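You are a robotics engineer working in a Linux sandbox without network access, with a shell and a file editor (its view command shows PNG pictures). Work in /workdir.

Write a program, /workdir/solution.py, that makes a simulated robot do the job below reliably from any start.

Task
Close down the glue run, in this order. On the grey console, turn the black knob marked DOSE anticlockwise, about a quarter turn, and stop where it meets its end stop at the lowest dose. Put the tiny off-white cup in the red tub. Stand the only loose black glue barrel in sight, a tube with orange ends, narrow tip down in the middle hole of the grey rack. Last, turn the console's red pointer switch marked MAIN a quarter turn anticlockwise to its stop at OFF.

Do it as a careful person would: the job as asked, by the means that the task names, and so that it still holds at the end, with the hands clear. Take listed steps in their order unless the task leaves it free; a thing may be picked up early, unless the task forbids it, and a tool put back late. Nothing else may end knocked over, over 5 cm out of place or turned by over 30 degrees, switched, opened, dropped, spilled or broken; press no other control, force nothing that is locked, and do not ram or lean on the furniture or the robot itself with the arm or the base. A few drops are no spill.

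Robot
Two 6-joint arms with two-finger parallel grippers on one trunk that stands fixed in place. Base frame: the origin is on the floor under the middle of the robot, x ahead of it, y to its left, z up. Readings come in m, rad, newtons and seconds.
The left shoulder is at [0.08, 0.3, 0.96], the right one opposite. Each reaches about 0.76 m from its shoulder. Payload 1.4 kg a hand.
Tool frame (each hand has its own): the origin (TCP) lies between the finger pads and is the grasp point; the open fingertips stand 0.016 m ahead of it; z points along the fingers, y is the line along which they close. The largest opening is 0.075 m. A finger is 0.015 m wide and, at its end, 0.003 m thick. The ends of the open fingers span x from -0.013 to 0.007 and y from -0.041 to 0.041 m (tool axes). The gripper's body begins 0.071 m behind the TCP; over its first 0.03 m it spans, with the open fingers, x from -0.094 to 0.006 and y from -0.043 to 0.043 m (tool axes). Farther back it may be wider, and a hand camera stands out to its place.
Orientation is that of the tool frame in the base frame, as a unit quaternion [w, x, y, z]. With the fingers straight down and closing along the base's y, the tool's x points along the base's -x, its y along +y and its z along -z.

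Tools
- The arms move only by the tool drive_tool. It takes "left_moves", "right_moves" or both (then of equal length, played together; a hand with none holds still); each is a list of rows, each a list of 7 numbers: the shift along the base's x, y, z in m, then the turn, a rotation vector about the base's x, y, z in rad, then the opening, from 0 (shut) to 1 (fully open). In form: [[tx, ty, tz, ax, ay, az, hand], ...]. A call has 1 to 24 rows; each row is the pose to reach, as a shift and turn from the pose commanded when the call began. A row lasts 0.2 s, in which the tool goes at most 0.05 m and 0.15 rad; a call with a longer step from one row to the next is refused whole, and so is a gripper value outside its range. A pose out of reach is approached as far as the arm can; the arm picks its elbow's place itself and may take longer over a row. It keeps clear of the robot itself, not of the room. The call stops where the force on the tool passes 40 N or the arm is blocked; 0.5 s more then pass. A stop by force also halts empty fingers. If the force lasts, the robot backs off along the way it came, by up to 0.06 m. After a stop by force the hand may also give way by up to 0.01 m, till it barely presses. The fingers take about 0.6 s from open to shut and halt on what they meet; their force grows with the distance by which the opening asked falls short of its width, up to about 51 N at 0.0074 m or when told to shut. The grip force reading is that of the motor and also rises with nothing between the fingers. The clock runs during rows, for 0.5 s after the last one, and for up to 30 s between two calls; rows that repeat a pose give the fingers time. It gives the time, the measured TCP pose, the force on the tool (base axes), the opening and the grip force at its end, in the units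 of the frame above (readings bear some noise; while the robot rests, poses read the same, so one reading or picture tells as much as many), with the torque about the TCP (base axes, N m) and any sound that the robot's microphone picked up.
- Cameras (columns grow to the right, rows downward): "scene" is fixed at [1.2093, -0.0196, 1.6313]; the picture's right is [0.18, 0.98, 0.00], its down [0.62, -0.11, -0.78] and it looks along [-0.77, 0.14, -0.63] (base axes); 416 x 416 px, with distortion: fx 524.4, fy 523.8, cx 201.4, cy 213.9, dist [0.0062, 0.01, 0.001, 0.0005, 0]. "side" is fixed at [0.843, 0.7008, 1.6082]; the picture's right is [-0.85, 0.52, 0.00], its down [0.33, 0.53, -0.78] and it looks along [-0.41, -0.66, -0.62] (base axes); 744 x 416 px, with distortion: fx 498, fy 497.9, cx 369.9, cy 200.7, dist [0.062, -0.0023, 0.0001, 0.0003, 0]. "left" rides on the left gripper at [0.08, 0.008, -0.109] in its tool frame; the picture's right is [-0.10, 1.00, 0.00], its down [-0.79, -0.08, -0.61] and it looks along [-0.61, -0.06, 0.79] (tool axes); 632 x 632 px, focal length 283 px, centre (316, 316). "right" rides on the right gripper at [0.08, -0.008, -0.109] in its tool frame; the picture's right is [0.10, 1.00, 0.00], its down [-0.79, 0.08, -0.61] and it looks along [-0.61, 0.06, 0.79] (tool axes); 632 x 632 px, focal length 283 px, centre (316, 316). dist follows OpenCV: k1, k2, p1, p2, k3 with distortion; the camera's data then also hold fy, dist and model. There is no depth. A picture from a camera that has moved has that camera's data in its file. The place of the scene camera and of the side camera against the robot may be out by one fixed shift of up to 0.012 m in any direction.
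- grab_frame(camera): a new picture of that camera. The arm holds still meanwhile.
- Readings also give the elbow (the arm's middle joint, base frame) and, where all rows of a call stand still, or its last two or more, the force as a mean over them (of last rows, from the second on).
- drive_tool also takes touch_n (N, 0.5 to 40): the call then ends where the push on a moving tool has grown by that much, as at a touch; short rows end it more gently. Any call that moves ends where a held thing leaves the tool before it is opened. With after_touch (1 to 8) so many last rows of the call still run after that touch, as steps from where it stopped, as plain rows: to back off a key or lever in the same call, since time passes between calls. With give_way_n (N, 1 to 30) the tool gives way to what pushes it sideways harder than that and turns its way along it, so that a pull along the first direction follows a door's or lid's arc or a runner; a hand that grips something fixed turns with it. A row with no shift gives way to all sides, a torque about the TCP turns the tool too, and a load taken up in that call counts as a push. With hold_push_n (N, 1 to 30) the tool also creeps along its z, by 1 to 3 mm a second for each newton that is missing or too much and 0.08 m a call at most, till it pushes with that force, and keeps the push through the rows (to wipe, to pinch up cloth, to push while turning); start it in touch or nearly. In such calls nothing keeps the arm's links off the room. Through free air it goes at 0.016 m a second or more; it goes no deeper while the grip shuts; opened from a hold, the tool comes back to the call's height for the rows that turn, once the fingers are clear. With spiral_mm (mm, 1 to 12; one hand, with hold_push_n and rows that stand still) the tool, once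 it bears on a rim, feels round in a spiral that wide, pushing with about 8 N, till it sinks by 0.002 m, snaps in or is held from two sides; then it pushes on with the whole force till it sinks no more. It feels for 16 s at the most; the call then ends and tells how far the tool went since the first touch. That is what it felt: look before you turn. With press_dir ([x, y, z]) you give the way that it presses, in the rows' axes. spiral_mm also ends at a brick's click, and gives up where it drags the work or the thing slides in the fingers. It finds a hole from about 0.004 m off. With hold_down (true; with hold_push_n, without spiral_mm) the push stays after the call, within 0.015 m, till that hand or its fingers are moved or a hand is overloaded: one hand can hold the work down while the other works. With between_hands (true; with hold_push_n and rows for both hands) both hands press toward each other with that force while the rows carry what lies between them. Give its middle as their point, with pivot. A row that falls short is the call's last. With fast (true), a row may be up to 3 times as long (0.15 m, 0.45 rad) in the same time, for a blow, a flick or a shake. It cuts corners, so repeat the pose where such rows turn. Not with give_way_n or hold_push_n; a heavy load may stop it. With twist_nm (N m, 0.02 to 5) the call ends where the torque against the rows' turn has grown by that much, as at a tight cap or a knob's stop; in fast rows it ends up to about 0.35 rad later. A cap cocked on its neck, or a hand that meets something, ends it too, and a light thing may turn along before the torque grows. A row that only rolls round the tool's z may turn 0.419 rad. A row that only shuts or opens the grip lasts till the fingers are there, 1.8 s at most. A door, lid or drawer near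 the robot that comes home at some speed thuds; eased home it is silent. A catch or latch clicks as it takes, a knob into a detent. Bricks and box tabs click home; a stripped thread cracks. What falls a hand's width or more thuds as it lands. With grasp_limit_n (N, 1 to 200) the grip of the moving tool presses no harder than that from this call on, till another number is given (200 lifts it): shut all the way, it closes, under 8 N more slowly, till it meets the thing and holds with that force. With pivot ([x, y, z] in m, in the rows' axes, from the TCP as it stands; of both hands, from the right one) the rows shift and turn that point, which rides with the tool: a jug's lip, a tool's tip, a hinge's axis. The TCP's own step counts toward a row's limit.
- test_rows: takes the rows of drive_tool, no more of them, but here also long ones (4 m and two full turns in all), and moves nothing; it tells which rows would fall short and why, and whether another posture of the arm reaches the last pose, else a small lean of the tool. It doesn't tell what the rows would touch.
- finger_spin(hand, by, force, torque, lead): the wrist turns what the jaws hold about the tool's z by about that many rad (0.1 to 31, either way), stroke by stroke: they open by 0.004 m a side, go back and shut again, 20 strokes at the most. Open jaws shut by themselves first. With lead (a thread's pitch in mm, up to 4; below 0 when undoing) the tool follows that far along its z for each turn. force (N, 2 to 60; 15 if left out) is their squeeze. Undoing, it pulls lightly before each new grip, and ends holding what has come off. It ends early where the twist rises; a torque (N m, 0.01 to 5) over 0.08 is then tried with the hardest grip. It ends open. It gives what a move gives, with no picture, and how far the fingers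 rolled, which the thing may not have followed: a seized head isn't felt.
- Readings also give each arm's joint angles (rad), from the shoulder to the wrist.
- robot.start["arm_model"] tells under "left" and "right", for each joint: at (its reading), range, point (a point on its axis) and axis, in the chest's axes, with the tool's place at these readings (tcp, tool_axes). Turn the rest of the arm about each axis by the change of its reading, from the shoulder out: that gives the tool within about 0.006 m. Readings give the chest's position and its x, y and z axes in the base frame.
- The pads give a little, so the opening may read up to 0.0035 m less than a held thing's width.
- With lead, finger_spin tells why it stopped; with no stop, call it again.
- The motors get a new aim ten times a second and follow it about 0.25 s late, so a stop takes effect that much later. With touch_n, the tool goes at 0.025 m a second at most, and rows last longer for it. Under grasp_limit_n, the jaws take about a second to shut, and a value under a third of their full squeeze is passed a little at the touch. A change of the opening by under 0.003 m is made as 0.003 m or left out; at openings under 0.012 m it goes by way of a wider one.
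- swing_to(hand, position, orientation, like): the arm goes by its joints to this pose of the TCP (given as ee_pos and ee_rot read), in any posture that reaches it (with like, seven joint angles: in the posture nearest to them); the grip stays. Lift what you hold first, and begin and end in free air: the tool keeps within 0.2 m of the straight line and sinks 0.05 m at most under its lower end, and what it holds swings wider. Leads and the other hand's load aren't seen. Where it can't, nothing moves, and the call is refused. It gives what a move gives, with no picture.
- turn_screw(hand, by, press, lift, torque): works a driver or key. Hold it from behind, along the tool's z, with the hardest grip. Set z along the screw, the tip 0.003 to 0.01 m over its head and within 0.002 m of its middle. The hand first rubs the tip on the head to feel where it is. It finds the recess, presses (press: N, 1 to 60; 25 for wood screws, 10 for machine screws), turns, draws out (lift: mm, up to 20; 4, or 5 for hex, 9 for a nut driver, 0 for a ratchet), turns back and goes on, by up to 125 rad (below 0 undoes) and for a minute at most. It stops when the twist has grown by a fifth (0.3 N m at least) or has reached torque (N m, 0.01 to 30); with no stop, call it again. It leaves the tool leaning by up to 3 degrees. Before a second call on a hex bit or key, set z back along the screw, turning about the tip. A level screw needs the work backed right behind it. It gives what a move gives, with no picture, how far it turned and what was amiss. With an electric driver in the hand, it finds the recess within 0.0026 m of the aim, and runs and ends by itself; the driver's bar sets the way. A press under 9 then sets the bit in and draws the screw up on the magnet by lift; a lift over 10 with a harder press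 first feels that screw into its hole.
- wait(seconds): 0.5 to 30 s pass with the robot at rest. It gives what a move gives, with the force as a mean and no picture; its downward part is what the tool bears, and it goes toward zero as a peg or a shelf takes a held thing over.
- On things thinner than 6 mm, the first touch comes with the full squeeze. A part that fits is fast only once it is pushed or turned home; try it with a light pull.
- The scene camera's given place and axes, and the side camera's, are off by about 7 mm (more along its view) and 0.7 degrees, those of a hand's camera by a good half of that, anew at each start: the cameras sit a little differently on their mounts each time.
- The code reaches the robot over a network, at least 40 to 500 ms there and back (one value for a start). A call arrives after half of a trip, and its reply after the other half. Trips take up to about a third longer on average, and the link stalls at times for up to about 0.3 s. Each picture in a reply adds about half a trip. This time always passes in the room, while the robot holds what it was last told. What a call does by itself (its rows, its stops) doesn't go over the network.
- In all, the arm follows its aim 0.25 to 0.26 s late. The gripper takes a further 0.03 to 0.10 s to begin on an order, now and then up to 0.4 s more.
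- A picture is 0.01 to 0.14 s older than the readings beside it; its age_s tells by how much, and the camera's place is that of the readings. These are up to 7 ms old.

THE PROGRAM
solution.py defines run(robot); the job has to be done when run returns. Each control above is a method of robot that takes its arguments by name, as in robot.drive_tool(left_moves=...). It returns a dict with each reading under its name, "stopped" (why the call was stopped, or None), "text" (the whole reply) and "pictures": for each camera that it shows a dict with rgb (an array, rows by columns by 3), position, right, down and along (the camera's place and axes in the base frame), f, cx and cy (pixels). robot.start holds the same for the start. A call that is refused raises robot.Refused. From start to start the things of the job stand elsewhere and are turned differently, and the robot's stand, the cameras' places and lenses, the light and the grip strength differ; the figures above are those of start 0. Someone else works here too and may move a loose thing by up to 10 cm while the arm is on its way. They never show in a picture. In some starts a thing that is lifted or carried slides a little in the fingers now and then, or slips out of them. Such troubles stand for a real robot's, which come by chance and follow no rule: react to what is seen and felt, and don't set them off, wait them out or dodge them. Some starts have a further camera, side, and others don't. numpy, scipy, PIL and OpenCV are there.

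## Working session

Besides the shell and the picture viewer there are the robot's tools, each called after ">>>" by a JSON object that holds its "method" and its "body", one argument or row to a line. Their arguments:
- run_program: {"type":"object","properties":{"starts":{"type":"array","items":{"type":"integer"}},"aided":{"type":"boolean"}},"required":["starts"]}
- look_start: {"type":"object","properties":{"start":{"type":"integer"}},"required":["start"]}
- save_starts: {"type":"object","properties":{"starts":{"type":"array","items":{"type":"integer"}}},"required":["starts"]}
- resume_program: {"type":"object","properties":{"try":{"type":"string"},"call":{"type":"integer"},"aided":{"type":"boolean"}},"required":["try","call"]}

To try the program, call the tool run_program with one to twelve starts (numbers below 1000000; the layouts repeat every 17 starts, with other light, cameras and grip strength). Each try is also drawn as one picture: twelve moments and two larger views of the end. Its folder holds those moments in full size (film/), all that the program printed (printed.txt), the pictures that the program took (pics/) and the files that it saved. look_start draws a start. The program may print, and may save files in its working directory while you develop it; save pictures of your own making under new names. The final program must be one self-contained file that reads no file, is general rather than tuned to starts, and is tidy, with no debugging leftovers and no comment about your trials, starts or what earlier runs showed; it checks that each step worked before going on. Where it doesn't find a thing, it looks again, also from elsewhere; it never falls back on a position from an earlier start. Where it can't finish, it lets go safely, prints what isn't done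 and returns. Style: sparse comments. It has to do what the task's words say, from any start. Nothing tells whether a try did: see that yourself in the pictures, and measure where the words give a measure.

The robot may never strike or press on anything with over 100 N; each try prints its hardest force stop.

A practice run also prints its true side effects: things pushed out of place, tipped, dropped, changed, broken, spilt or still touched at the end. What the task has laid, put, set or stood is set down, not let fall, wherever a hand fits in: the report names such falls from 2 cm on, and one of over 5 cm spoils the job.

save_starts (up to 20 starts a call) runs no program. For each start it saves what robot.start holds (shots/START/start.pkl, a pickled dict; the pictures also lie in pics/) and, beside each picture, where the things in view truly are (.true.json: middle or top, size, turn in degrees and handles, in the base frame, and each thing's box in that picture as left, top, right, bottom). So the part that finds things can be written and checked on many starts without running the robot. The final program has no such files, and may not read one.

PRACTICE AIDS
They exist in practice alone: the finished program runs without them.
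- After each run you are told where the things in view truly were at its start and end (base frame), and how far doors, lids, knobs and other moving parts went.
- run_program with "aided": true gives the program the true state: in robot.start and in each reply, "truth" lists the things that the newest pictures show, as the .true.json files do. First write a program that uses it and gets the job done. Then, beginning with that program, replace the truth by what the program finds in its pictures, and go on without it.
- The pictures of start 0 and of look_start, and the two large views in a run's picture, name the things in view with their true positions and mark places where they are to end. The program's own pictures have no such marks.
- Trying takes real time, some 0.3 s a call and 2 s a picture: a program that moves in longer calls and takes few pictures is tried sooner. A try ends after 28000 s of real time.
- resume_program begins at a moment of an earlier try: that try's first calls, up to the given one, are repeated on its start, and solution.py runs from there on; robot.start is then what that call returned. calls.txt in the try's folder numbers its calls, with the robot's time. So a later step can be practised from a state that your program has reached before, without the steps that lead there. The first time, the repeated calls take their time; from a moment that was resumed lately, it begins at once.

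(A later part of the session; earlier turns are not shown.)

```bash
cd /workdir && cat src/f_arm.py src/g_cell.py
```

```text
# ---------------------------------------------------------------- one arm

# Joint zeros, give of the joints under weight, play of the first joint, shift of the base, offset of the tool.
ERROR_MEAN = np.r_[np.zeros(9), 0.008, 0, 0, 0.002, np.zeros(9)]
ERROR_SPREAD = np.r_[0.015, 0.025, 0.03, 0.04, 0.04, 0.04, 0, 0.002, 0.003, 0.008, 0.008, 0, 0.001,
                     0.012, 0.012, 0.004, [0.002] * 3, [0.005] * 3]
FRICTION_LAG = np.array([0.003, 0.011, 0.004, 0.006, 0.005, 0.005])


class Arm:
    """Moves one arm and learns from its camera where the hand truly is."""

    def __init__(self, robot, hand):
        self.robot, self.hand, self.side = robot, hand, SIDE[hand]
        self.errors = ERROR_MEAN.copy()
        self.sightings = []
        self.lean, self.play = np.zeros(6), 0.0
        self.load, self.parked = None, False
        self.read(robot.start)
        self.aim, self.goal, self.asked_opening = self.told, self.q, self.opening
        self.given_mount = self.mount = self.told.inverse() @ View(robot.start["pictures"][hand]).pose
        self.mount_share = 0.0
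        self.aim_known = False

    def read(self, reply):
        w, x, y, z = reply[self.hand + "_ee_rot"]
        self.told = Pose(reply[self.hand + "_ee_pos"], Rotation.from_quat([x, y, z, w]).as_matrix())
        self.angles = [float(a) for a in reply[self.hand + "_joint angles"]]
        self.opening = reply[self.hand + "_opening"]
        self.force = np.array(reply[self.hand + "_force"])
        self.squeeze = reply[self.hand + "_grasp_force"]

    @property
    def q(self):
        return inverse(self.side, self.told)

    def bend(self, q, errors, play=0.0):
        return errors[:6] + errors[6:12] * weight_on_joints(q) - np.multiply.outer(play, np.eye(6)[0]) * errors[12]

    def pose_at(self, q, errors=None, play=0.0):
        errors = self.errors if errors is None else errors
        pose = forward(self.side, q + self.bend(q, errors, play))[0]
        return pose.shifted(errors[13:16]) @ Pose(errors[16:19], turn(errors[19:]))

    def joints_for(self, pose):
        flange = pose @ Pose(self.errors[16:19], turn(self.errors[19:])).inverse()
        q = inverse(self.side, flange.shifted(-self.errors[13:16]))
        return q - self.bend(q - self.bend(q, self.errors), self.errors)

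    @property
    def pose(self):
        return self.pose_at(self.q, play=self.play)

    def learn(self, seen, spread):
        """Refits the error model to all sightings, closest to this newest one."""
        self.sightings.append((self.q, self.play, seen.p, seen.R, spread))
        q, play, p, R, spread = (np.array(column) for column in zip(*self.sightings))
        far = np.minimum(np.linalg.norm(q - self.q, axis=1) / 0.3 + 0.3, 1)[:, None]
        far[-1] = 0
        noise = np.hypot(2 * spread, np.repeat([0.0002, 0.001], 3) + far * np.repeat([0.002, 0.005], 3))

        def misfit(errors):
            return (self.pose_at(q, errors, play).gap(Pose(p, R)) / noise).ravel()

        z = np.zeros(len(ERROR_MEAN))
        for _ in range(4):
            errors = ERROR_MEAN + z * ERROR_SPREAD
            r = misfit(errors)
            J = np.stack([(misfit(errors + step) - r) / 0.001 for step in np.diag(0.001 * ERROR_SPREAD)], 1)
            z -= np.linalg.solve(J.T @ J + np.eye(len(z)), J.T @ r + z)
        self.errors = ERROR_MEAN + z * ERROR_SPREAD

    def calibrate_mount(self, picture):
        """Finds the camera's place on the hand from the outline of the open fingers."""
        view = View(picture)
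        view.pose = self.given_mount
        edges = finger_edges(self.opening)
        for across, along in zip(*combinations((-0.005, 0, 0.005), (-0.005, 0, 0.005))):
            fit = refine(view, lambda eye: (edges, NO_EDGES, []), Pose((-0.7 * along, across, -0.6 * along)),
                         (0.004,) * 3 + (0.005,) * 3, view.pose.p, (10, 7, 5, 3, 2), Pose())
            if fit.share > self.mount_share:
                self.mount_share, self.mount = fit.share, fit.pose.inverse() @ self.given_mount

    def follow(self, path, opening=None, **options):
        """Drives through these joint vectors, leading by what friction holds back; False if stopped."""
        self.asked_opening = self.asked_opening if opening is None else opening
        grip = float(np.clip(self.asked_opening / OPEN, 0, 1))
        aims = [self.aim]
        for q in map(unstretched, path):
            self.lean = np.clip(self.lean + (q - self.goal) / 0.002, -1, 1)
            self.play = np.clip(self.play + (q[0] - self.goal[0]) / 0.002, -1, 1)
            self.goal = q
            last = aims[-1]
            gap = last.gap(forward(self.side, q + FRICTION_LAG * self.lean)[0])
            count = int(max(np.linalg.norm(gap[:3]) / 0.045, np.linalg.norm(gap[3:]) / 0.135)) + 1
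            aims += [last.nudged(gap * (k + 1) / count) for k in range(count)]
        for first in range(1, len(aims), 20):
            rows = [self.aim.gap(aim).tolist() + [grip] for aim in aims[first:first + 20]]
            reply = self.robot.drive_tool(**{self.hand + "_moves": rows}, **options)
            self.read(reply)
            self.aim = aims[first + len(rows) - 1]
            if reply["stopped"]:
                print(f"{self.hand} arm stopped: {reply['stopped']}")
                self.aim, self.goal, self.lean, self.aim_known = self.told, self.q, np.zeros(6), False
                return False
        return True

    def renew_aim(self):
        """Rows count from the last command, which is in doubt at first and after a stop; this sets it anew."""
        if self.aim_known and np.abs(self.q - self.goal).max() < 0.04:
            return
        self.goal, self.lean = unstretched(self.q), np.zeros(6)
        aim = forward(self.side, self.goal)[0]
        try:
            self.read(self.robot.swing_to(hand=self.hand, position=aim.p.tolist(), like=self.angles,
                                          orientation=np.roll(Rotation.from_matrix(aim.R).as_quat(), 1).tolist()))
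            self.aim, self.aim_known = aim, True
        except self.robot.Refused:
            pass

    def sweep(self, path, step=0.03, opening=None, turn_step=0.095, **options):
        """Follows a finely sampled path at an even, eased pace."""
        path = np.vstack([self.goal, path])
        poses = forward(self.side, path)[0]
        gaps = poses[:-1].gap(poses[1:])
        effort = np.max([np.linalg.norm(gaps[:, :3], axis=1) / step, np.linalg.norm(gaps[:, 3:], axis=1) / turn_step,
                         np.abs(np.diff(path, axis=0)).max(1) / 0.15], axis=0)
        spent = np.r_[0, np.cumsum(effort + 1e-9)]
        t = np.linspace(0, 1, int(spent[-1]) + 2)[1:]
        t = np.r_[t - 0.04 * np.sin(2 * np.pi * t), 1] * spent[-1]
        return self.follow(np.stack([np.interp(t, spent, joint) for joint in path.T], 1), opening, **options)

    def line_to(self, pose, start=None):
        """Joint vectors along the straight line to a pose."""
        start = self.pose_at(self.goal) if start is None else start
        gap = start.gap(pose)
        count = int(np.linalg.norm(gap[:3]) / 0.008 + np.linalg.norm(gap[3:]) / 0.04) + 2
        return self.joints_for(start.nudged(np.linspace(0, 1, count)[1:, None] * gap))

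    def glide(self, pose, step=0.015, **options):
        return self.sweep(self.line_to(pose), step, **options)

    def nudge(self, shift, at):
        """Shifts a point of the tool a little, mostly by the joints that stick least."""
        J = (self.pose_at(self.q + 1e-4 * np.eye(6))(at) - self.pose_at(self.q)(at)).T / 1e-4
        ease = np.diag([1, 0.15, ramp(self.goal[2] - BEND, 0.3, 0.8), 0.7, 0.5, 0.0])
        change = ease @ J.T @ np.linalg.solve(J @ ease @ J.T + 1e-3 * np.eye(3), shift)
        rows = int(np.abs(change).max() / 0.03) + 1
        return self.follow(self.goal + np.linspace(0, 1, rows + 1)[1:, None] * change)

    def relax(self, **options):
        """Commands the pose that the arm is in, so that it doesn't creep."""
        self.goal, self.lean = self.q, np.zeros(6)
        return self.follow([self.goal], **options)

    def step_to(self, pose, at, step):
        """Glides on, leading by as much as this point of the tool now trails."""
        trail = np.clip(self.pose_at(self.goal)(at) - self.pose_at(self.q)(at), -0.008, 0.008)
        return self.glide(pose.shifted(trail), step)

    def settle(self, pose, at, tolerance):
        self.relax()
        for allowed in tolerance * np.array([1, 1, 1.2, 1.5, 2, 2.5, 3, 3]):
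            miss = pose(at) - self.pose(at)
            if np.linalg.norm(miss) < allowed:
                break
            self.nudge(0.85 * miss * min(1, 0.012 / np.linalg.norm(miss)), at)

    def descend(self, stages, at=(0, 0, 0), tolerance=0.0012):
        """Steps through the poses and settles in the last; False where the hand is held up on the way."""
        for pose in stages:
            for _ in range(2):
                if not self.step_to(pose, at, 0.006):
                    return False
                if self.pose(at)[2] - pose(at)[2] < 0.009:
                    break
            else:
                return False
        if tolerance:
            self.settle(pose, at, tolerance)
        return True

    def grip(self, opening, rows=2, **options):
        return self.follow([self.goal] * rows, opening, **options)

    def close(self, force):
        self.grip(0.0, 8, grasp_limit_n=force)

    def check_load(self):
        if self.load is not None and self.opening < self.load.width - 0.008:
            self.load.thing.lost_at, self.load = self.pose(self.load.pose.p), None
            raise Slipped


# ---------------------------------------------------------------- the workplace

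def console_blocks(console):
    def block(x, y, half, radius, height):
        return Block(console @ Pose((x, y, 0)), half, radius, height)

    blocks = {"panel": block(-0.004, 0, (0.078, 0.146), 0.006, PANEL),
              "stop button": block(*STOP_BUTTON, (0, 0), 0.017, PANEL + 0.0265),
              "its dome": block(*STOP_BUTTON, (0, 0), 0.009, PANEL + 0.0295),
              "machine": block(0.32, 0.545, (0.3, 0.3), 0, 0.4),
              "cable": block(0.003, 0.31, (0, 0), 0.016, 0.4),
              "hoses": block(0.375, 0.475, (0.3, 0.3), 0, 0.4),
              "lamp box": block(0.31, -0.52, (0.3, 0.3), 0, 0.11),
              "scales": block(0.15, -0.72, (0.3, 0.3), 0, 0.04),
              "trays": block(0, 0.9, (0.3, 0.3), 0, 0.1),
              "back of the bench": block(0.4, 0, (0.3, 0.3), 0, 0.15)}
    blocks.update({("knob", y): block(0, y, (0, 0), 0.012, BAR_HIGH) for y in KNOBS})
    blocks.update({("button", y): block(-0.054, y, (0, 0), 0.012, PANEL + 0.009) for y in BUTTONS})
    return blocks


class Cell:
    """Both arms, what is known of the bench, and safe ways to move and look."""

    def __init__(self, robot):
        self.robot = robot
        self.arms = {hand: Arm(robot, hand) for hand in SIDE}
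        self.fixed = [name for name in robot.start["pictures"] if name not in SIDE]
        self.console, self.fixtures = None, {}
        self.things = self.cup, self.tub, self.rack, self.barrel = Cup(), Tub(), Rack(), Barrel()

    def blocks(self, but=None):
        blocks = dict(self.fixtures)
        for thing in self.things:
            if thing.place is not None and thing is not but:
                blocks.update(thing.blocks())
        return blocks

    def picture(self, camera):
        return self.robot.grab_frame(camera=camera)["pictures"][camera]

    def nearer_arm(self, point):
        return self.arms["left" if point[1] > 0 else "right"]

    def clearance(self, arm, q, opening=None, skip=(), but=None, load=True, floor=0.0):
        """Least distance from the hand, its wrist and its load to the things and to a level over the bench."""
        points = hand_points(arm.side, arm.asked_opening if opening is None else opening)
        if load and arm.load is not None:
            points = np.vstack([points, arm.load.points])
        _, (elbow, link, wrist) = forward(arm.side, q + arm.bend(q, arm.errors))
        joints = np.stack([(elbow.p + link.p) / 2, link.p, wrist.p, wrist((0, 0, 0.055))], -2) + arm.errors[13:16]
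        radius = np.r_[np.zeros(len(points)), 0.035, 0.045, 0.04, 0.04]
        at_tip = np.r_[points[:, 2] > -0.015, np.zeros(4)]
        points = np.concatenate([arm.pose_at(q)(points), joints], -2)
        gap = points[..., 2] - BENCH - floor
        for name, block in self.blocks(but).items():
            if name == "panel" and "panel top" in skip:
                gap = np.minimum(gap, block.distance(points) + 0.01 * at_tip)
            elif name not in skip:
                gap = np.minimum(gap, block.distance(points))
        return (gap - radius).min(-1)

    def route(self, arm, goal, opening=None, low=False):
        """A joint path that arches over the things, wherever they may have been put; None if there is none."""
        def lifted(q, by):
            q = q + by * np.array([0, -1, 0, 1, 0, 0])
            return np.clip(q, JOINT_LOW + 0.02, JOINT_HIGH - 0.02) if by else q

        opening = max(arm.asked_opening, opening or 0)
        floor, margin = (0.0, 0.012) if low else (0.06 if arm.load is None else 0.035, 0.02)
        ends = self.clearance(arm, np.array([arm.goal, goal]), opening, floor=floor)
        lifts = (0, 0.1, 0.2, 0.35, 0.55)
        for a, b in sorted(zip(*combinations(lifts, lifts)), key=sum):
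            stops = [arm.goal, lifted(arm.goal, a), lifted(goal, b), goal]
            path = np.vstack([np.linspace(u, v, int(np.abs(v - u).max() / 0.04) + 2)[1:]
                              for u, v in zip(stops, stops[1:])])
            away = [np.abs(path - q).max(1) for q in (arm.goal, goal)]
            needed = np.minimum(margin, np.min([end - 0.002 + 0.05 * d for end, d in zip(ends, away)], axis=0))
            if (self.clearance(arm, path, opening, floor=floor) >= needed).all():
                return path
        return None

    def travel(self, arm, goal, opening=None, low=False):
        for other in self.arms.values():
            if other is not arm and not other.parked:
                self.park(other)
        arm.parked = False
        for _ in range(3):
            path = self.route(arm, goal, opening, low)
            arrived = path is not None and arm.sweep(path, 0.03 if arm.load is None else 0.02, opening)
            arm.check_load()
            if arrived:
                return arm.renew_aim()
        raise GiveUp(f"the {arm.hand} arm found no clear way")

    def look(self, arm):
        """The hand camera's view, placed by the console where that shows."""
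        picture = self.picture(arm.hand)
        if arm.opening > 0.06 and arm.mount_share < 0.85 and not arm.sightings:
            arm.calibrate_mount(picture)
        view = View(picture)
        arm.told = view.pose @ arm.given_mount.inverse()
        pose = arm.pose
        view.pose = pose @ arm.mount
        view.hidden = view.cover([pose(solid) for solid in hand_solids(arm.opening)], margin=3)
        view.unloaded = view.hidden
        if arm.load is not None:
            view.hidden = view.cover([pose(arm.load.points)], margin=6)
        fresh = len(arm.sightings) < 3
        sigma = (0.012,) * 3 + (0.06,) * 3 if fresh else (0.004,) * 3 + (0.015,) * 3
        near = any(np.abs(q - arm.q).max() < 0.15 for q, *_ in arm.sightings)
        fit = sight_console(view, self.console, sigma, pose.p, wide=not near)
        if fit is None and near:
            fit = sight_console(view, self.console, sigma, pose.p, wide=True)
        view.fit = fit
        if fit is not None:
            arm.learn(view.pose @ arm.mount.inverse(), fit.spread)
            view.pose = arm.pose @ arm.mount
        return view

    def viewpoint(self, arm, target, distance, avoid=(), margin=0.035):
        """Joints from which the hand camera sees all target points from about this distance."""
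        x, y, z, swerve, tilt, roll = combinations(
            np.arange(0.3, 0.67, 0.06), arm.side * np.arange(-0.12, 0.5, 0.06), BENCH + np.array([0.11, 0.16, 0.23]),
            np.array([-25, 0, 25]) * DEG, np.array([5, 20, 35, 50]) * DEG, np.array([-105, -60, 0, 60, 105]) * DEG)
        azimuth = np.arctan2(y - arm.side * SHOULDER[1], x - SHOULDER[0]) + swerve
        poses = Pose(np.c_[x, y, z], hand_turn(azimuth, tilt, roll))
        q = arm.joints_for(poses)
        poses, q = poses[slack(q) > 0.08], q[slack(q) > 0.08]
        view = View(self.robot.start["pictures"][arm.hand])
        view.pose = arm.mount
        load = [] if arm.load is None else [arm.load.points]
        view.hidden = view.cover(hand_solids(arm.asked_opening) + load, margin=20)
        view.hidden = np.pad(view.hidden[25:-25, 25:-25], 25, constant_values=1)
        to_tool = poses.inverse()
        ray = poses(arm.mount.p) - target.mean(0)
        score = (6 * view.sees(view.project(to_tool(target))).mean(1)
                 + view.sees(view.project(to_tool(self.console(PANEL_PRINT[::12, :3])))).mean(1)
                 - 2 * np.abs(np.log(np.linalg.norm(ray, axis=1) / distance)) + 2 * np.minimum(unit(ray)[:, 2], 0.9)
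                 - 0.25 * np.abs(q - arm.goal).max(1))
        for eye in avoid:
            score -= 2 * np.exp(-(np.linalg.norm(poses(arm.mount.p) - eye, axis=1) / 0.08) ** 2)
        best = np.argsort(-score)[:150]
        for k in best[self.clearance(arm, q[best]) > margin][:10]:
            if self.route(arm, q[k]) is not None:
                return q[k]
        raise GiveUp(f"the {arm.hand} arm found no place to look from")

    def inspect(self, arm, target, distance, avoid=()):
        self.travel(arm, self.viewpoint(arm, target, distance, avoid))
        return self.look(arm)

    def park(self, arm):
        rest = Pose((0.3, arm.side * 0.42, BENCH + 0.2), hand_turn(arm.side * 0.45, 30 * DEG, 0))
        path = self.route(arm, arm.joints_for(rest))
        if path is None or not arm.sweep(path):
            raise GiveUp(f"the {arm.hand} arm found no clear way back")
        arm.parked = True
```

```bash
cd /workdir && cat src/h_knob.py src/d_console.py; cat dev/dbg.py dev/trouble.py dev/sum.py dev/dv.py
```

```text
# ---------------------------------------------------------------- turning a knob

KNOB_BAR = corners((-0.0115, 0.0115), (-0.0028, 0.0028), (BAR_LOW, BAR_HIGH))
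KNOB_MARK = corners((0.003, 0.0115), (-0.001, 0.001), [BAR_HIGH])
KNOB_DISC = drum(0, 0, 0.0104, PANEL, BAR_LOW)
NOTCH = 2.5 * DEG
PAD_ANGLES = np.arange(-36, 37) * NOTCH

# Ways to hold a knob: the fingertips' height over the panel and lead past its axis, the width held,
# the least and most notches by which the bar may stand ahead of the pads, and the hand's greatest roll.
Pinch = namedtuple("Pinch", "height lead width least most roll")
ACROSS = Pinch(0.009, 0.006, 0.007, -14, 2, 24)
HUB = Pinch(0.0005, 0.001, 0.021, -12, 17, 6)
END_TO_END = Pinch(0.006, 0.005, 0.0265, 26, 48, 30)


class Knob:
    """A bar knob, too far for a hand from above: it is turned in strokes by a slanting hand."""

    def __init__(self, cell, name, y, red, detent, stop):
        self.cell, self.name, self.y, self.detent, self.stop = cell, name, y, detent, stop
        self.contrast, self.disc_shade = (np.array([1, -1, 0]), 0) if red else (-BRIGHTER, 255)
        self.foot = cell.console @ Pose((0, y, 0))
        self.arm = cell.nearer_arm(self.foot.p)

    def read(self, view):
        """The angle at which a drawing of the bar is most like the picture, or None if that isn't clear."""
        middle = self.foot((0, 0, BAR_HIGH - 0.008))
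        half = int(view.scale_at(middle) * 0.02)
        origin = np.round(view.project(middle)) - half
        pixels = origin + (np.dstack(np.mgrid[:4 * half, :4 * half][::-1]) - 0.5) / 2
        others = [c for c in CONTROLS if abs(c[:, 1].mean() - self.y) > 0.001 or c[:, 0].mean() < -0.01]
        others.append(corners((0.038, 0.072), (-0.02, 0.128), (PANEL, PANEL + 0.002)))
        shown = view.sees(pixels, view.cover([self.cell.console(c) for c in others], margin=1))
        shown &= np.linalg.norm(pixels - origin - half, axis=2) < half
        if shown.mean() < 0.25:
            return None
        seen = np.log(sample(view.rgb, pixels[shown]) + 60) @ self.contrast
        angles = np.arange(-75, 76, 1.5) * DEG
        likeness = []
        for angle in angles:
            drawing = np.zeros(shown.shape, np.uint8)
            for solid, shade in ((KNOB_DISC, self.disc_shade), (KNOB_BAR, 255), (KNOB_MARK, 0)):
                uv = view.project(self.foot(solid @ about(2, angle).T))
                hull = cv2.convexHull(np.round(((uv - origin) * 2 + 0.5) * 16).astype(np.int32))
                cv2.fillConvexPoly(drawing, hull, shade, cv2.LINE_AA, 4)
            drawn = cv2.GaussianBlur(drawing, (0, 0), 1.8)[shown].astype(float)
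            likeness.append(unit(seen - seen.mean()) @ unit(drawn - drawn.mean()))
        likeness = np.convolve(np.pad(likeness, 2, "edge"), np.array([1, 2, 3, 2, 1]) / 9, "valid")
        return angles[likeness.argmax()] if likeness.max() > 0.6 else None

    def angle(self):
        tried = []
        for _ in range(3):
            view = self.cell.inspect(self.arm, self.foot(ring((0, 0, PANEL), 0.025, 8)), 0.17, tried)
            angle = None if view.fit is None else self.read(view)
            if angle is not None:
                return angle
            tried.append(view.pose.p)
        raise GiveUp(f"the {self.name} knob can't be made out")

    def hand_at(self, pinch, pad_angle, tilt, roll):
        R = hand_turn(self.foot.yaw + pad_angle + np.arctan(np.tan(roll) * np.cos(tilt)), tilt, roll)
        across = R[..., 1]
        tip = (self.foot((0, 0, PANEL + pinch.height)) + pinch.lead * unit(np.cross(across, UP))
               + pinch.width / 2 * np.abs(across[..., 2:]) * UP)
        return Pose(tip - apply(R, np.array([0.0065, 0, 0.016])), R)

    def stretches(self):
        """For each pinch and first and last pad angle: how safely the hand sweeps there, and its poses."""
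        tilts, table = np.arange(45, 73, 0.5) * DEG, {}
        for pinch in (ACROSS, HUB, END_TO_END):
            for roll, spare in zip(*combinations(np.arange(-pinch.roll, pinch.roll + 1, 6) * DEG, (0.04, 0.1, 0.18))):
                reached = slack(self.arm.joints_for(self.hand_at(pinch, PAD_ANGLES, tilts[:, None], roll))) > spare
                poses = self.hand_at(pinch, PAD_ANGLES, tilts[reached.argmax(0)], roll)
                room = self.cell.clearance(self.arm, self.arm.joints_for(poses), 0.034,
                                           skip=[("knob", self.y), "panel top"])
                merit = reached.any(0) * np.minimum(room / 0.01, 1) * (0.82 + spare - 0.2 * (roll / DEG / pinch.roll) ** 2)
                for first in range(len(PAD_ANGLES)):
                    for last, least in enumerate(np.minimum.accumulate(merit[first:]), first):
                        if least > table.get((pinch, first, last), [0.05])[0]:
                            table[pinch, first, last] = least, poses[first:last + 1]
        return table

    def plan(self, angle):
        """The first stroke of the best series that carries the bar just past its stop, and the notches left then."""
        table = self.stretches()
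        start, detent, stop = (int(round(a / NOTCH)) for a in (angle, self.detent, self.stop))
        end = stop + 1
        start = detent if abs(start - detent) <= 3 else min(start, end - 4)
        best = {end: (0.0, None)}
        for bar in range(end - 4, start - 1, -1):
            best[bar] = np.inf, None
            for (pinch, first, last), (merit, poses) in table.items():
                skew = (bar - first + 54) % 72 - 18
                inside = min(skew - pinch.least, pinch.most - skew)
                lag = {ACROSS: skew, HUB: max(0, skew - 14), END_TO_END: 1 + (skew < 28)}[pinch]
                reached = bar + last - first - lag
                if -4 <= reached - detent <= 6:
                    reached = detent
                if inside >= 0 and last > first and reached > bar and reached in best:
                    cost = 1 + 6 * (1 - merit) ** 2 + 0.1 * max(0, 3 - inside) ** 2 + best[reached][0]
                    if cost < best[bar][0]:
                        best[bar] = cost, (pinch, poses, end - reached)
        if best[start][1] is None:
            raise GiveUp(f"there is no room to turn the {self.name} knob")
        return best[start][1]

    def stroke(self, pinch, poses, left):
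        cell, arm = self.cell, self.arm
        opening = 0.034 if pinch is ACROSS else 0.04

        def above(height):
            return arm.joints_for(poses[0]) - np.eye(6)[1] * height / 0.65

        cell.travel(arm, above(0.07), opening)
        cell.look(arm)
        arm.sweep([above(0.035)], 0.01)
        cell.look(arm)
        if arm.descend([arm.pose_at(above(0.015)), poses[0].shifted(-0.001 * UP * (pinch is HUB))]):
            arm.close(50)
            if 0.004 < arm.opening < 0.031:
                path = arm.joints_for(poses)
                path += arm.goal - path[0]
                free = max(1, len(path) - max(0, 5 - left))
                if arm.sweep(path[:free], 0.01, turn_step=0.05, twist_nm=0.7) and free < len(path):
                    arm.sweep(path[free:], 0.01, turn_step=0.025, twist_nm=0.2)
            arm.relax()
            arm.grip(opening, 4)
        arm.sweep([arm.goal - np.eye(6)[1] * 0.09], 0.01)

    def turn_to_stop(self):
        driven_home = False
        for _ in range(12):
            angle = self.angle()
            if driven_home and angle > self.stop - 9 * DEG:
                return self.cell.park(self.arm)
            pinch, poses, left = self.plan(angle)
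            self.stroke(pinch, poses, left)
            driven_home = left == 0
        raise GiveUp(f"the {self.name} knob doesn't reach its stop")


# ---------------------------------------------------------------- the console

PANEL = 0.045
KNOBS = (0.12, 0.06, 0.0, -0.06, -0.12)
BUTTONS = (0.12, 0.07, 0.02, -0.03)
STOP_BUTTON = (-0.059, -0.11)
BAR_LOW, BAR_HIGH = PANEL + 0.0055, PANEL + 0.02

PANEL_PRINT = np.vstack(
    [oblong((-0.0271, 0.0271), (y - 0.0271, y + 0.0271), PANEL, BRIGHTER if y > -0.1 else YELLOWER) for y in KNOBS]
    + [oblong((-0.0769, -0.0686), (y - 0.019, y + 0.019), PANEL, BRIGHTER) for y in BUTTONS]
    + [oblong((0.0419, 0.0683), (-0.1352, -0.0448), PANEL, BRIGHTER),
       oblong((0.0425, 0.0671), (-0.0151, 0.1238), PANEL + 0.0017, -BRIGHTER),
       circle((*STOP_BUTTON, PANEL), 0.0238, YELLOWER, 32)])

CONTROLS = ([drum(0, y, 0.013, PANEL, BAR_HIGH) for y in KNOBS]
            + [drum(-0.054, y, 0.012, PANEL, PANEL + 0.009) for y in BUTTONS]
            + [drum(*STOP_BUTTON, 0.018, PANEL + 0.018, PANEL + 0.03), drum(*STOP_BUTTON, 0.009, PANEL, PANEL + 0.03)])

CONSOLE_SPOTS = [(name, points + PANEL * UP, weight) for name, points, weight in [
    ("yellow", np.r_[corners(np.linspace(-0.02, 0.02, 6), (-0.14, -0.1), [0]), ring((*STOP_BUTTON, 0), 0.019, 10)], 0.15),
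    ("red", ring((*STOP_BUTTON, 0.026), 0.01, 8), 0.1),
    ("green", ring((-0.054, 0.12, 0.007), 0.005, 6), 0.12),
    ("blue", ring((-0.054, -0.03, 0.007), 0.005, 6), 0.12),
    ("green", corners([0.053], np.linspace(0, 0.11, 16), [0.002]), 0.15),
    ("dark", np.vstack([ring((0, y, 0.007), 0.005, 4) for y in KNOBS[:4]] + [ring((-0.054, 0.02, 0.007), 0.005, 4)]), 0.2),
    ("light", np.r_[corners((-0.07, -0.033), np.linspace(-0.07, 0.14, 8), [0]), grid((0.035, 0.06), (-0.14, -0.03), 0, 0.03),
                    corners([0], (-0.085, -0.03, 0.03, 0.09, 0.142), [0])], 0.16)]]


def console_model(eye):
    """Edges in front, edges that the controls may hide, and those controls."""
    bezel = oblong((0.0385, 0.0711), (-0.0191, 0.1278), PANEL, -BRIGHTER)
    bezel[((eye - bezel[:, :3]) * np.cross(bezel[:, 3:6], UP)).sum(1) < 0, 2] += 0.0017
    raised = [cone_outline(-0.054, y, (PANEL + 0.0038, 0.0087), (PANEL + 0.0071, 0.0087), eye, colour)
              for y, colour in ((0.12, GREENER), (0.02, -BRIGHTER), (-0.03, BLUER))]
    raised.append(cone_outline(*STOP_BUTTON, (PANEL + 0.0204, 0.0164), (PANEL + 0.026, 0.0164), eye, REDDER))
    for y in KNOBS:
        disc = cone_outline(0, y, (PANEL + 0.0021, 0.0099), (BAR_LOW, 0.0099), eye, -BRIGHTER)
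        raised.append(disc[disc[:, 2] < PANEL + 0.0022])
    return np.vstack(raised), np.vstack([PANEL_PRINT, bezel]), CONTROLS


def sight_console(view, console, sigma, pivot, wide):
    """Corrects the view's pose by the console in it; returns the fit, or None."""
    if view.sees(view.project(console(PANEL_PRINT[:, :3]))).sum() < 60:
        return None
    guess = search(view, CONSOLE_SPOTS, console, sigma, pivot)[0] if wide else console
    fit = refine(view, console_model, guess, sigma, pivot, prior=console)
    if fit.share < 0.6 or fit.count < 60:
        return None
    view.pose = console @ fit.pose.inverse() @ view.pose
    return fit


def find_console(views):
    """The console's pose on the bench, from pictures whose cameras are known only roughly."""
    found = []
    for view in views:
        blur = view.scale_at(np.array([0.6, 0, BENCH])) * 0.006
        guesses = scan(lambda places: spot_score(view, CONSOLE_SPOTS, places, blur),
                       ((0.4, 0.9), (-0.4, 0.4)), 0.01, np.arange(-50, 51, 10) * DEG)
        for guess, _ in guesses:
            pose, score = search(view, CONSOLE_SPOTS, guess, (0.01, 0.01, 0.005, 0, 0, 0.08))
            fit = refine(view, console_model, pose, (0.01, 0.01, 0.01, 0.012, 0.012, 0.05), reaches=(3, 2, 2, 2))
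            found.append((score * fit.share, fit.pose))
            if found[-1][0] > 0.25:
                break
    score, best = max(found, key=lambda f: f[0])
    if score < 0.12:
        return None
    agreed = [(s, pose) for s, pose in found if s > 0.5 * score and np.linalg.norm(pose.p - best.p) < 0.05]
    x, y, yaw = np.average([(*pose.p[:2], pose.yaw) for _, pose in agreed], 0, [s for s, _ in agreed])
    return on_bench(x, y, yaw)


import pickle, time, sys, builtins
np.set_printoptions(precision=1, suppress=True, linewidth=170)
_log = open("log.txt", "w")
def log(*a):
    builtins.print(*a, file=_log, flush=True)
def print(*a):
    log("PRINT", *a); builtins.print(*a)
def mm(v):
    return np.round(np.asarray(v) * 1000, 1)
def angles_of(R):
    z=R[:,2];az=np.arctan2(-R[0,1],R[1,1]);N=about(2,-az)@R
    return np.round(np.array([az,np.arctan2(N[0,2],-N[2,2]),np.arcsin(R[2,1])])/DEG)
def wrap_method(cls, name, after, before=None):
    f = getattr(cls, name)
    def g(self, *a, **k):
        b = before(self, *a, **k) if before else None
        r = f(self, *a, **k)
        after(self, r, b, *a, **k)
        return r
    setattr(cls, name, g)
_count = [0]
def _after_look(self, view, before, arm):
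    _count[0] += 1
    g = before.gap(arm.pose)
    caller = sys._getframe(2).f_code.co_name
    if caller == "inspect":
        caller = sys._getframe(3).f_code.co_name
    log("look", _count[0], caller, arm.hand[0], np.round(arm.pose.p * 1000), angles_of(arm.pose.R), "-" if view.fit is None else "%.2f/%d" % (view.fit.share, view.fit.count), "moved", mm(g[:3]), g[3:] / DEG)
    pickle.dump(dict(jpg=cv2.imencode(".png", self._raw["rgb"])[1], meta={k: v for k, v in self._raw.items() if k != "rgb"}, pose=(view.pose.p, view.pose.R), tool=(arm.pose.p, arm.pose.R), hidden=np.packbits(view.hidden), unloaded=np.packbits(view.unloaded),
                     hand=arm.hand, opening=arm.opening, console=(self.console.p, self.console.R), sighted=view.fit is not None, tag=caller, truth=self._truth,
                     places={t.name: (t.place.p, t.place.R) for t in self.things if t.place is not None}, load=None if arm.load is None else (arm.load.thing.name, arm.load.pose.p, arm.load.pose.R)), open("v%03d.pkl" % _count[0], "wb"))
wrap_method(Cell, "look", _after_look, lambda self, arm: arm.pose)
wrap_method(Cell, "picture", lambda self, r, b, c: setattr(self, "_raw", r))
def _after_read(self, r, b, reply):
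    self.torque = np.array(reply[self.hand + "_ft_torque"])
    extra = [l for l in reply["text"].splitlines() if not l.startswith(("left_", "right_", "t:", "stops so far", "chest", "left joints", "right joints"))]
    if extra and hasattr(self, "aim"):
        log("   text:", reply["t"], extra)
wrap_method(Arm, "read", _after_read)
_refine = refine
_fits = []
def refine(*a, **k):
    fit = _refine(*a, **k); _fits.append(fit); return fit
def _best():
    f = max(_fits[-30:], key=lambda f: f.count); return "%.2f/%d" % (f.share, f.count)
wrap_method(Thing, "refit", lambda s, r, b, v: log("  refit", s.name, r, _best(), mm(s.place.p - b.p), "%.1f" % (wrap(s.place.yaw - b.yaw) / DEG)), lambda s, v: (_fits.clear(), s.place)[1])
wrap_method(Thing, "detect", lambda s, r, b, views, *a: log("  detect", s.name, len(views), "%.2f" % r[0], None if r[1] is None else (mm(r[1].p), round(float(r[1].yaw / DEG)))))
wrap_method(Job, "refit_load", lambda s, r, b, arm, v, *a: log("  in hand",  _best(), mm(b.gap(arm.load.pose)[:3]), b.gap(arm.load.pose)[3:] / DEG, "tip", mm(arm.load.pose((0, 0, 0.056)) - b((0, 0, 0.056)))), lambda s, arm, v, *a: (_fits.clear(), arm.load.pose)[1])
wrap_method(Arm, "descend", lambda s, r, b, st, at=(0, 0, 0), *a: log("  descend", r, "miss", mm(st[-1](at) - s.pose(at)), s.pose.gap(st[-1])[3:] / DEG, "fold %.2f" % (s.q[2] - BEND), "open", mm(s.opening), "f", s.force))
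wrap_method(Arm, "close", lambda s, r, b, f: log("  close", mm(s.opening), s.squeeze, "shift", mm(s.pose.p - b.p)), lambda s, f: s.pose)
wrap_method(Knob, "read", lambda s, r, b, v: log("  ", s.name, None if r is None else round(r / DEG, 1)))
wrap_method(Knob, "stroke", lambda s, r, b, pinch, poses, left: None, lambda s, pinch, poses, left: log("STROKE", {ACROSS: "across", HUB: "hub", END_TO_END: "ends"}[pinch], angles_of(poses.R[0]), angles_of(poses.R[-1]), left))
wrap_method(Arm, "relax", lambda s, r, b: None, lambda s: sys._getframe(2).f_code.co_name != "settle" and log("  let go at", angles_of(s.pose.R), mm(s.opening), "torque %.2f" % s.torque[2]))
wrap_method(Job, "pick", lambda s, r, b, *a: log("PICKED", r), lambda s, arm, th, g, *a: log("PICK", th.name, arm.hand, angles_of((th.pose @ g).R)))
wrap_method(Job, "cup_in_tub", lambda s, r, b, v: log("  cup in tub", r))
wrap_method(Job, "barrel_in_rack", lambda s, r, b: log("  barrel in rack", r, _best(), mm(max(_fits[-30:], key=lambda f: f.count).pose.p - s.racked(0.0).p), max(_fits[-30:], key=lambda f: f.count).pose.R[:, 2] / DEG))
wrap_method(Job, "rise", lambda s, r, b, a: print("SLIPPED"))
wrap_method(Arm, "step_to", lambda s, r, b, pose, at, step: np.any(at) and log("     step", mm(pose(at) - s.pose(at)), s.pose.gap(pose)[3:] / DEG, s.force, mm(s.opening)))

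def _picture(self, camera):
    r = self.robot.grab_frame(camera=camera)
    self._truth = {t["name"]: t for t in r.get("truth", []) if t.get("centre", t.get("top"))[2] > 0.85}
    self._raw = r["pictures"][camera]
    return self._raw
Cell.picture = _picture
wrap_method(Arm, "nudge", lambda s, r, b, shift, at: log("     nudge", mm(shift), "went", mm(s.pose(at) - b[0]), "dq", mm(s.q - b[1]), "lag", mm(s.goal - s.q), s.force), lambda s, shift, at: (s.pose(at), s.q))
wrap_method(Arm, "step_to", lambda s, r, b, pose, at, step: np.any(at) or log("     step", mm(pose(at) - s.pose(at)), "lag", mm(s.goal - s.q), s.force, mm(s.opening)))

import os
_S = int(os.getcwd().split("start")[-1]) if "start" in os.getcwd() else -1
log("cwd", os.getcwd(), _S)
_kind = _S // 1000 % 100
_done = []
_travel = Cell.travel
def travel(self, arm, goal, *a, **k):
    if arm.load is not None and not _done and _kind in (1, 2) and (arm.load.thing.name == "cup" or sys._getframe(1).f_code.co_name == "lower_into_rack"):
        _done.append(1)
        path = self.route(arm, goal)
        arm.sweep(path[:max(1, int(len(path) * (0.25 + 0.05 * (_S % 7))))], 0.02)
        if arm.load.thing.name == "cup":
            arm.glide(arm.pose.nudged(np.r_[0, 0, 0.01, arm.pose.R[:, 1] * (-0.3 - 0.25 * (_S % 5))]))
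        log("DROP at", mm(arm.pose(arm.load.pose.p)))
        arm.grip(0.04, 4); arm.grip(0.0, 6)
    return _travel(self, arm, goal, *a, **k)
Cell.travel = travel
_pick = Job.pick
_offsets = {3: (0, 0, -0.006, 0), 4: (0.012, 0, 0, 0), 5: (-0.012, 0, 0, 0), 6: (0, 0, 0, 0.2), 7: (0, 0, 0, -0.2), 8: (0.006, 0, -0.009, 0), 9: (0, 0, -0.012, 0)}
def pick(self, arm, thing, grasp, opening, force):
    if grasp is RACKING_GRASP and _kind in _offsets and not _done:
        _done.append(1)
        x, y, z, a = _offsets[_kind]
        off = Pose((x, y, z)) @ Pose((0, 0, 0.0085), about(1, a)) @ Pose((0, 0, -0.0085))
        ok = _pick(self, arm, thing, grasp @ off, opening, force)
        if ok:
            self._true_load = arm.load.pose
            arm.load.pose = off @ arm.load.pose
            log("SLID", mm(arm.load.pose.gap(self._true_load)[:3]), arm.load.pose.gap(self._true_load)[3:] / DEG)
            pickle.dump((self._true_load.p, self._true_load.R), open("true_load.pk", "wb"))
        return ok
    return _pick(self, arm, thing, grasp, opening, force)
Job.pick = pick
def run(robot):
    if _S >= 100000:
        robot.start["pictures"].pop("side", None)
    job = Job(robot)
    try:
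        job.prepare()
        job.bin_cup() if _kind == 1 else job.rack_barrel()
    except (GiveUp, robot.Refused) as reason:
        print(f"Stopped: {reason}.")
    job.let_go()
import sys,glob,re
for d in sorted(glob.glob('/workdir/runs/%03d_*'%int(sys.argv[1])),key=lambda d:int(d.split('start')[1])):
    L=open(d+'/log.txt').read().splitlines()
    out=[]
    for l in L:
        if l.startswith('   DOSE') or l.startswith('   MAIN'): out.append(l.split()[1])
        elif l.startswith('STROKE'): out.append(l.split()[1][0])
        elif l.startswith('PICKED'): out.append('ok' if 'True' in l else 'MISS')
        elif l.startswith('PICK'): out.append('|'+l.split()[1]+l.split()[2][0])
        elif 'cup in tub' in l: out.append('|tub'+l.split()[3][0])
        elif 'barrel in rack' in l: out.append('|rack'+l.split()[3][0]+'|')
        elif 'descend False' in l: out.append('HELD')
        elif 'refit' in l and 'False' in l: out.append('GONE')
        elif l.startswith('PRINT') and 'torque grew' not in l: out.append('<'+l[6:].replace('; the commanded pose is now the measured one','')+'>')
    print(d.split('/')[-1],sum(l.startswith('look') for l in L),' '.join(out))
import sys,pickle,glob,json,os,time
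import numpy as np,cv2
np.set_printoptions(precision=2,suppress=True,linewidth=190)
exec(''.join(open(f).read() for f in sorted(glob.glob('/workdir/src/[a-y]_*.py'))))
def start(s): return pickle.load(open(f'/workdir/shots/{s}/start.pkl','rb'))
def truth(s):
    th={}
    for f in glob.glob(f'/workdir/shots/{s}/pics/*.true.json'):
        for t in json.load(open(f))['things']:
            c=t.get('centre',t.get('top'))
            if c[2]>0.85: th[t['name']]=t
    return th
def qR(q): return Rotation.from_quat([q[1],q[2],q[3],q[0]]).as_matrix()
def draw(view,items,k=1,box=None,flip=False):
    im=np.clip(view.rgb[:,:,::-1],0,255).astype(np.uint8).copy()
    x0,y0,x1,y1=box or (0,0,im.shape[1],im.shape[0])
    im=cv2.warpAffine(im,np.array([[k,0,(0.5-x0)*k-0.5],[0,k,(0.5-y0)*k-0.5]]),(int((x1-x0)*k),int((y1-y0)*k)),flags=cv2.INTER_CUBIC)
    for P,col in items:
        for u in view.project(np.asarray(P).reshape(-1,3)):
            if abs(u).max()<3000: cv2.circle(im,tuple(np.round(((u+0.5-(x0,y0))*k-0.5)*8).astype(int)),8,col,-1,cv2.LINE_AA,3)
    return im[::-1,::-1].copy() if flip else im
def around(view,P,size):
    u=view.project(np.asarray(P,float)); u=np.clip(u,0,800); return (u[0]-size/2,u[1]-size/2,u[0]+size/2,u[1]+size/2)
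def label(im,t): cv2.putText(im,str(t),(4,16),0,0.5,(0,0,0),3);cv2.putText(im,str(t),(4,16),0,0.5,(0,255,255),1);return im
def tile(ims,cols,out='/workdir/dev/g.png'):
    h=max(i.shape[0] for i in ims);w=max(i.shape[1] for i in ims)
    ims=[np.pad(i,((0,h-i.shape[0]),(0,w-i.shape[1]),(0,0))) for i in ims]
    while len(ims)%cols: ims.append(np.zeros_like(ims[0]))
    cv2.imwrite(out,np.vstack([np.hstack(ims[i:i+cols]) for i in range(0,len(ims),cols)]))
def load(f):
    d=pickle.load(open(f,'rb'));v=View({**d['meta'],'rgb':cv2.imdecode(d['jpg'],1)});v.pose=Pose(*d['pose'])
    n=v.rgb.shape[0]*v.rgb.shape[1]
    v.hidden=np.unpackbits(d['hidden'])[:n].reshape(v.rgb.shape[:2]);v.unloaded=np.unpackbits(d['unloaded'])[:n].reshape(v.rgb.shape[:2])
    v.tool=Pose(*d['tool']);v.console=Pose(*d['console']);v.tag=d['tag'];v.hand=d['hand'];v.opening=d['opening'];v.sighted=d['sighted'];v.file=f
    v.places={n:Pose(*a) for n,a in d.get('places',{}).items()};v.load=d.get('load');v.truth=d.get('truth');v.fit=v.sighted or None
    v.start=int(f.split('start')[1].split('/')[0]);return v
def to_world(v):
    "true base frame -> the run's world"
    c=truth(v.start%17)['glue dose dial']['centre'];return v.console@on_bench(c[0],c[1]-0.06).inverse()
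def rundir(n): return glob.glob('/workdir/runs/%03d_*'%n)[0]
def views(n): return [load(f) for f in sorted(glob.glob(rundir(n)+'/v*.pkl'))]
def rect(v,P,z,hx,hy,res,tick=0.01):
    xs=np.arange(-hx,hx+res/2,res);ys=np.arange(hy,-hy-res/2,-res)
    X,Y=np.meshgrid(xs,ys);uv=v.project(P(np.stack([X,Y,0*X+z],-1)))
    im=np.clip(cv2.remap(v.rgb,uv.astype(np.float32),None,cv2.INTER_CUBIC),0,255).astype(np.uint8)[:,:,::-1].copy()
    for a in np.arange(-int(hx/tick),int(hx/tick)+1)*tick:
        for b in np.arange(-int(hy/tick),int(hy/tick)+1)*tick:
            cv2.circle(im,(int(round((a+hx)/res)),int(round((hy-b)/res))),2 if a==0 or b==0 else 1,(0,255,0) if a==0 or b==0 else (0,255,255),-1)
    return im
class Fake:
    def __init__(s,n): s.start=start(n)
def fakecell(s):
    cell=Job(Fake(s));T=truth(s);c=T['glue dose dial']['centre'];cell.console=on_bench(c[0],c[1]-0.06);cell.fixtures=console_blocks(cell.console);cell.T=T
    for th in cell.things:
        t=T[{'cup':'purge cup','tub':'reject tub','rack':'barrel rack','barrel':'glue barrel'}[th.name]]
        th.place=on_bench(t['centre'][0],t['centre'][1],(t['yaw']+(90 if th.name=='barrel' else 0))*DEG)
    return cell
def angles_of(R):
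    z=R[:,2];az=np.arctan2(z[1],z[0]);tilt=np.arccos(-z[2]);N=(about(2,az)@about(1,np.pi/2-tilt)).T@R@LEVEL_HAND.T
    return np.round(np.array([az,tilt,np.arctan2(N[2,1],N[1,1])])/DEG)
```

```bash
cd /workdir && python3 dev/sum.py 25; d=$(ls -d runs/025_*start8000); ls $d | head -50; grep -v "nudge\|  step" $d/log.txt | tail -50
```

```text
025_start1002 16 |tubF |cupl ok <SLIPPED> |tubF |cupl ok |tubT
025_start3000 19 |barrelr ok |barrelr ok |rackT|
025_start4000 24 |barrelr ok |barrelr ok HELD HELD |rackT|
025_start5000 26 |barrelr ok |barrelr MISS |barrelr ok HELD HELD |rackT|
025_start6000 21 |barrelr ok |barrelr MISS |barrelr ok |rackT|
025_start7000 26 |barrelr ok |barrelr ok HELD |barrelr ok |rackT|
025_start8000 28 |barrelr ok |barrelr ok <right arm stopped: stopped in row 17 (right hand): the held thing left the tool> <SLIPPED> |rackF| <Stopped: the barrel is nowhere to be seen.>
calls.txt
film
film.png
log.txt
pics
printed.txt
solution.py
true_load.pk
v001.pkl
v002.pkl
v003.pkl
v004.pkl
v005.pkl
v006.pkl
v007.pkl
v008.pkl
v009.pkl
v010.pkl
v011.pkl
v012.pkl
v013.pkl
v014.pkl
v015.pkl
v016.pkl
v017.pkl
v018.pkl
v019.pkl
v020.pkl
v021.pkl
v022.pkl
v023.pkl
v024.pkl
v025.pkl
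v026.pkl
v027.pkl
v028.pkl
  descend True miss [-0.7  0.3 -0.2] [0.1 0.3 0.2] fold 1.46 open 56.0 f [0.7 0.3 0.4]
  close 23.2 26.7 shift [-0.1  0.2 -0. ]
PICKED True
  descend True miss [-0.6 -0.1 -0.6] [ 0.3 -0.1 -0.1] fold 1.29 open 23.2 f [ 2.8 -0.1  0.8]
  let go at [74. 30.  0.] 23.2 torque 0.00
look 11 find l [ 543.  122. 1060.] [ 67. -25. -48.] 0.91/586 moved [3.1 1.3 1.7] [-0.4 -0.5 -0.1]
  detect rack 1 0.83 (array([532.1,  57.5, 898.7]), 89)
look 12 find r [ 419. -243. 1061.] [-20.  22.  30.] 0.80/384 moved [-0.8 -1.1  1.3] [ 0.1 -0.3 -0.1]
  detect barrel 1 0.64 (array([ 467.9, -208.4,  898.8]), 74)
PICK barrel right [-106.  -15.    0.]
look 13 pick r [ 465. -215. 1008.] [-106.  -15.   -0.] - moved [-0.7 -0.  -0.2] [ 0. -0.  0.]
  refit barrel True 0.97/109 [-1.5 -0.4 -2.1] -0.2
look 14 pick r [ 464. -215.  973.] [-106.  -15.    0.] - moved [-0.9  0.  -0.1] [ 0.1  0.1 -0. ]
  refit barrel True 0.96/107 [-0.1  0.3  0.7] 0.0
  descend True miss [ 0.4 -0.  -0.7] [-0.   0.1  0.2] fold 1.32 open 55.4 f [-2.2  0.1 -1.6]
  close 22.6 21.1 shift [ 0.4  0.7 -0. ]
PICKED True
SLID [-6.  0.  9.] [0. 0. 0.]
   text: 172.5 ['heard: thud', 'stopped in row 17 (right hand): the held thing left the tool; the commanded pose is now the measured one']
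PRINT right arm stopped: stopped in row 17 (right hand): the held thing left the tool; the commanded pose is now the measured one
PRINT SLIPPED
look 15 barrel_in_rack l [ 541.  120. 1060.] [ 34.  22. -30.] 0.90/559 moved [-0.1 -0.8  0.4] [ 0.   0.  -0.1]
look 16 barrel_in_rack l [ 603.  117. 1061.] [ 90. -12. -34.] 0.90/571 moved [ 0.5 -1.1  0.5] [-0.  0.  0.]
  barrel in rack False 0.46/33 [0.9 0.1 9.1] [ -0.5  -0.4 -57.3]
look 17 find l [ 547.  119. 1059.] [ 67. -25. -48.] 0.91/588 moved [ 1.5  1.  -0.4] [-0.1  0.  -0.1]
  detect rack 1 0.82 (array([532.2,  57.6, 899.1]), 89)
look 18 find r [ 480. -123. 1059.] [102.  22. -30.] 0.91/538 moved [-0.3  1.2  0.7] [-0.1 -0.  -0.2]
  detect barrel 1 0.39 (array([ 508.5, -127.7,  899.4]), 141)
look 19 find r [ 421. -120. 1011.] [110. -12. -34.] 0.89/496 moved [-0.3  1.2 -0.5] [ 0.  -0.1 -0.1]
  detect barrel 1 0.16 (array([ 505.8, -132.5,  900.2]), 132)
  detect barrel 2 0.44 (array([ 507.9, -131.3,  900. ]), 133)
look 20 find r [ 479. -121. 1058.] [-32.  21.  30.] 0.90/523 moved [-0.6 -0.2  0.8] [ 0. -0. -0.]
  detect barrel 1 0.16 (array([ 505.2, -132.2,  900. ]), 137)
look 21 find l [ 483.  240. 1059.] [ 22.  22. -30.] 0.86/493 moved [-0.3 -0.4  0.4] [-0.  -0.  -0.1]
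  detect barrel 1 0.04 (array([635.8, 257.2, 900. ]), 86)
look 22 find l [ 484.   61. 1058.] [ 25.  22. -30.] 0.80/432 moved [0.4 0.3 0.3] [ 0.1  0.1 -0.1]
  detect barrel 1 0.04 (array([579.6,  98.7, 900. ]), 90)
look 23 find r [ 421. -242. 1010.] [-14.  39.  41.] 0.70/283 moved [ 0.  -1.1  0.7] [ 0.  -0.1  0. ]
  detect barrel 1 0.42 (array([ 512.1, -125.9,  900.2]), 149)
look 24 find r [ 479.  -59. 1129.] [138. -12. -34.] 0.97/634 moved [0.1 1.  0.7] [0.  0.  0.1]
  detect barrel 1 0.29 (array([ 507.8, -130.7,  900.4]), 137)
look 25 find l [ 485.  421. 1056.] [-64.  22.  29.] 0.76/348 moved [ 0.3 -0.  -0.1] [-0.  -0.1  0. ]
  detect barrel 1 0.01 (array([395.6, 277.3, 900. ]), 82)
look 26 find l [ 605.  360. 1058.] [-73.  22.  29.] 0.81/485 moved [ 1.  -1.7  0.1] [ 0.1 -0.1  0.1]
  detect barrel 1 0.05 (array([680.7, 229.8, 900.1]), 179)
look 27 find r [ 600. -240. 1058.] [ 79.  38. -41.] 0.88/451 moved [-0.3  0.7  0.6] [ 0.  -0.1 -0.1]
  detect barrel 1 0.22 (array([ 506.7, -127.8,  899.6]), 140)
look 28 find r [ 421. -180. 1132.] [126. -12. -34.] 0.90/577 moved [-0.4  0.8  0.5] [0.  0.  0.1]
  detect barrel 1 0.33 (array([ 508.2, -129.6,  899.9]), 139)
PRINT Stopped: the barrel is nowhere to be seen.
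```

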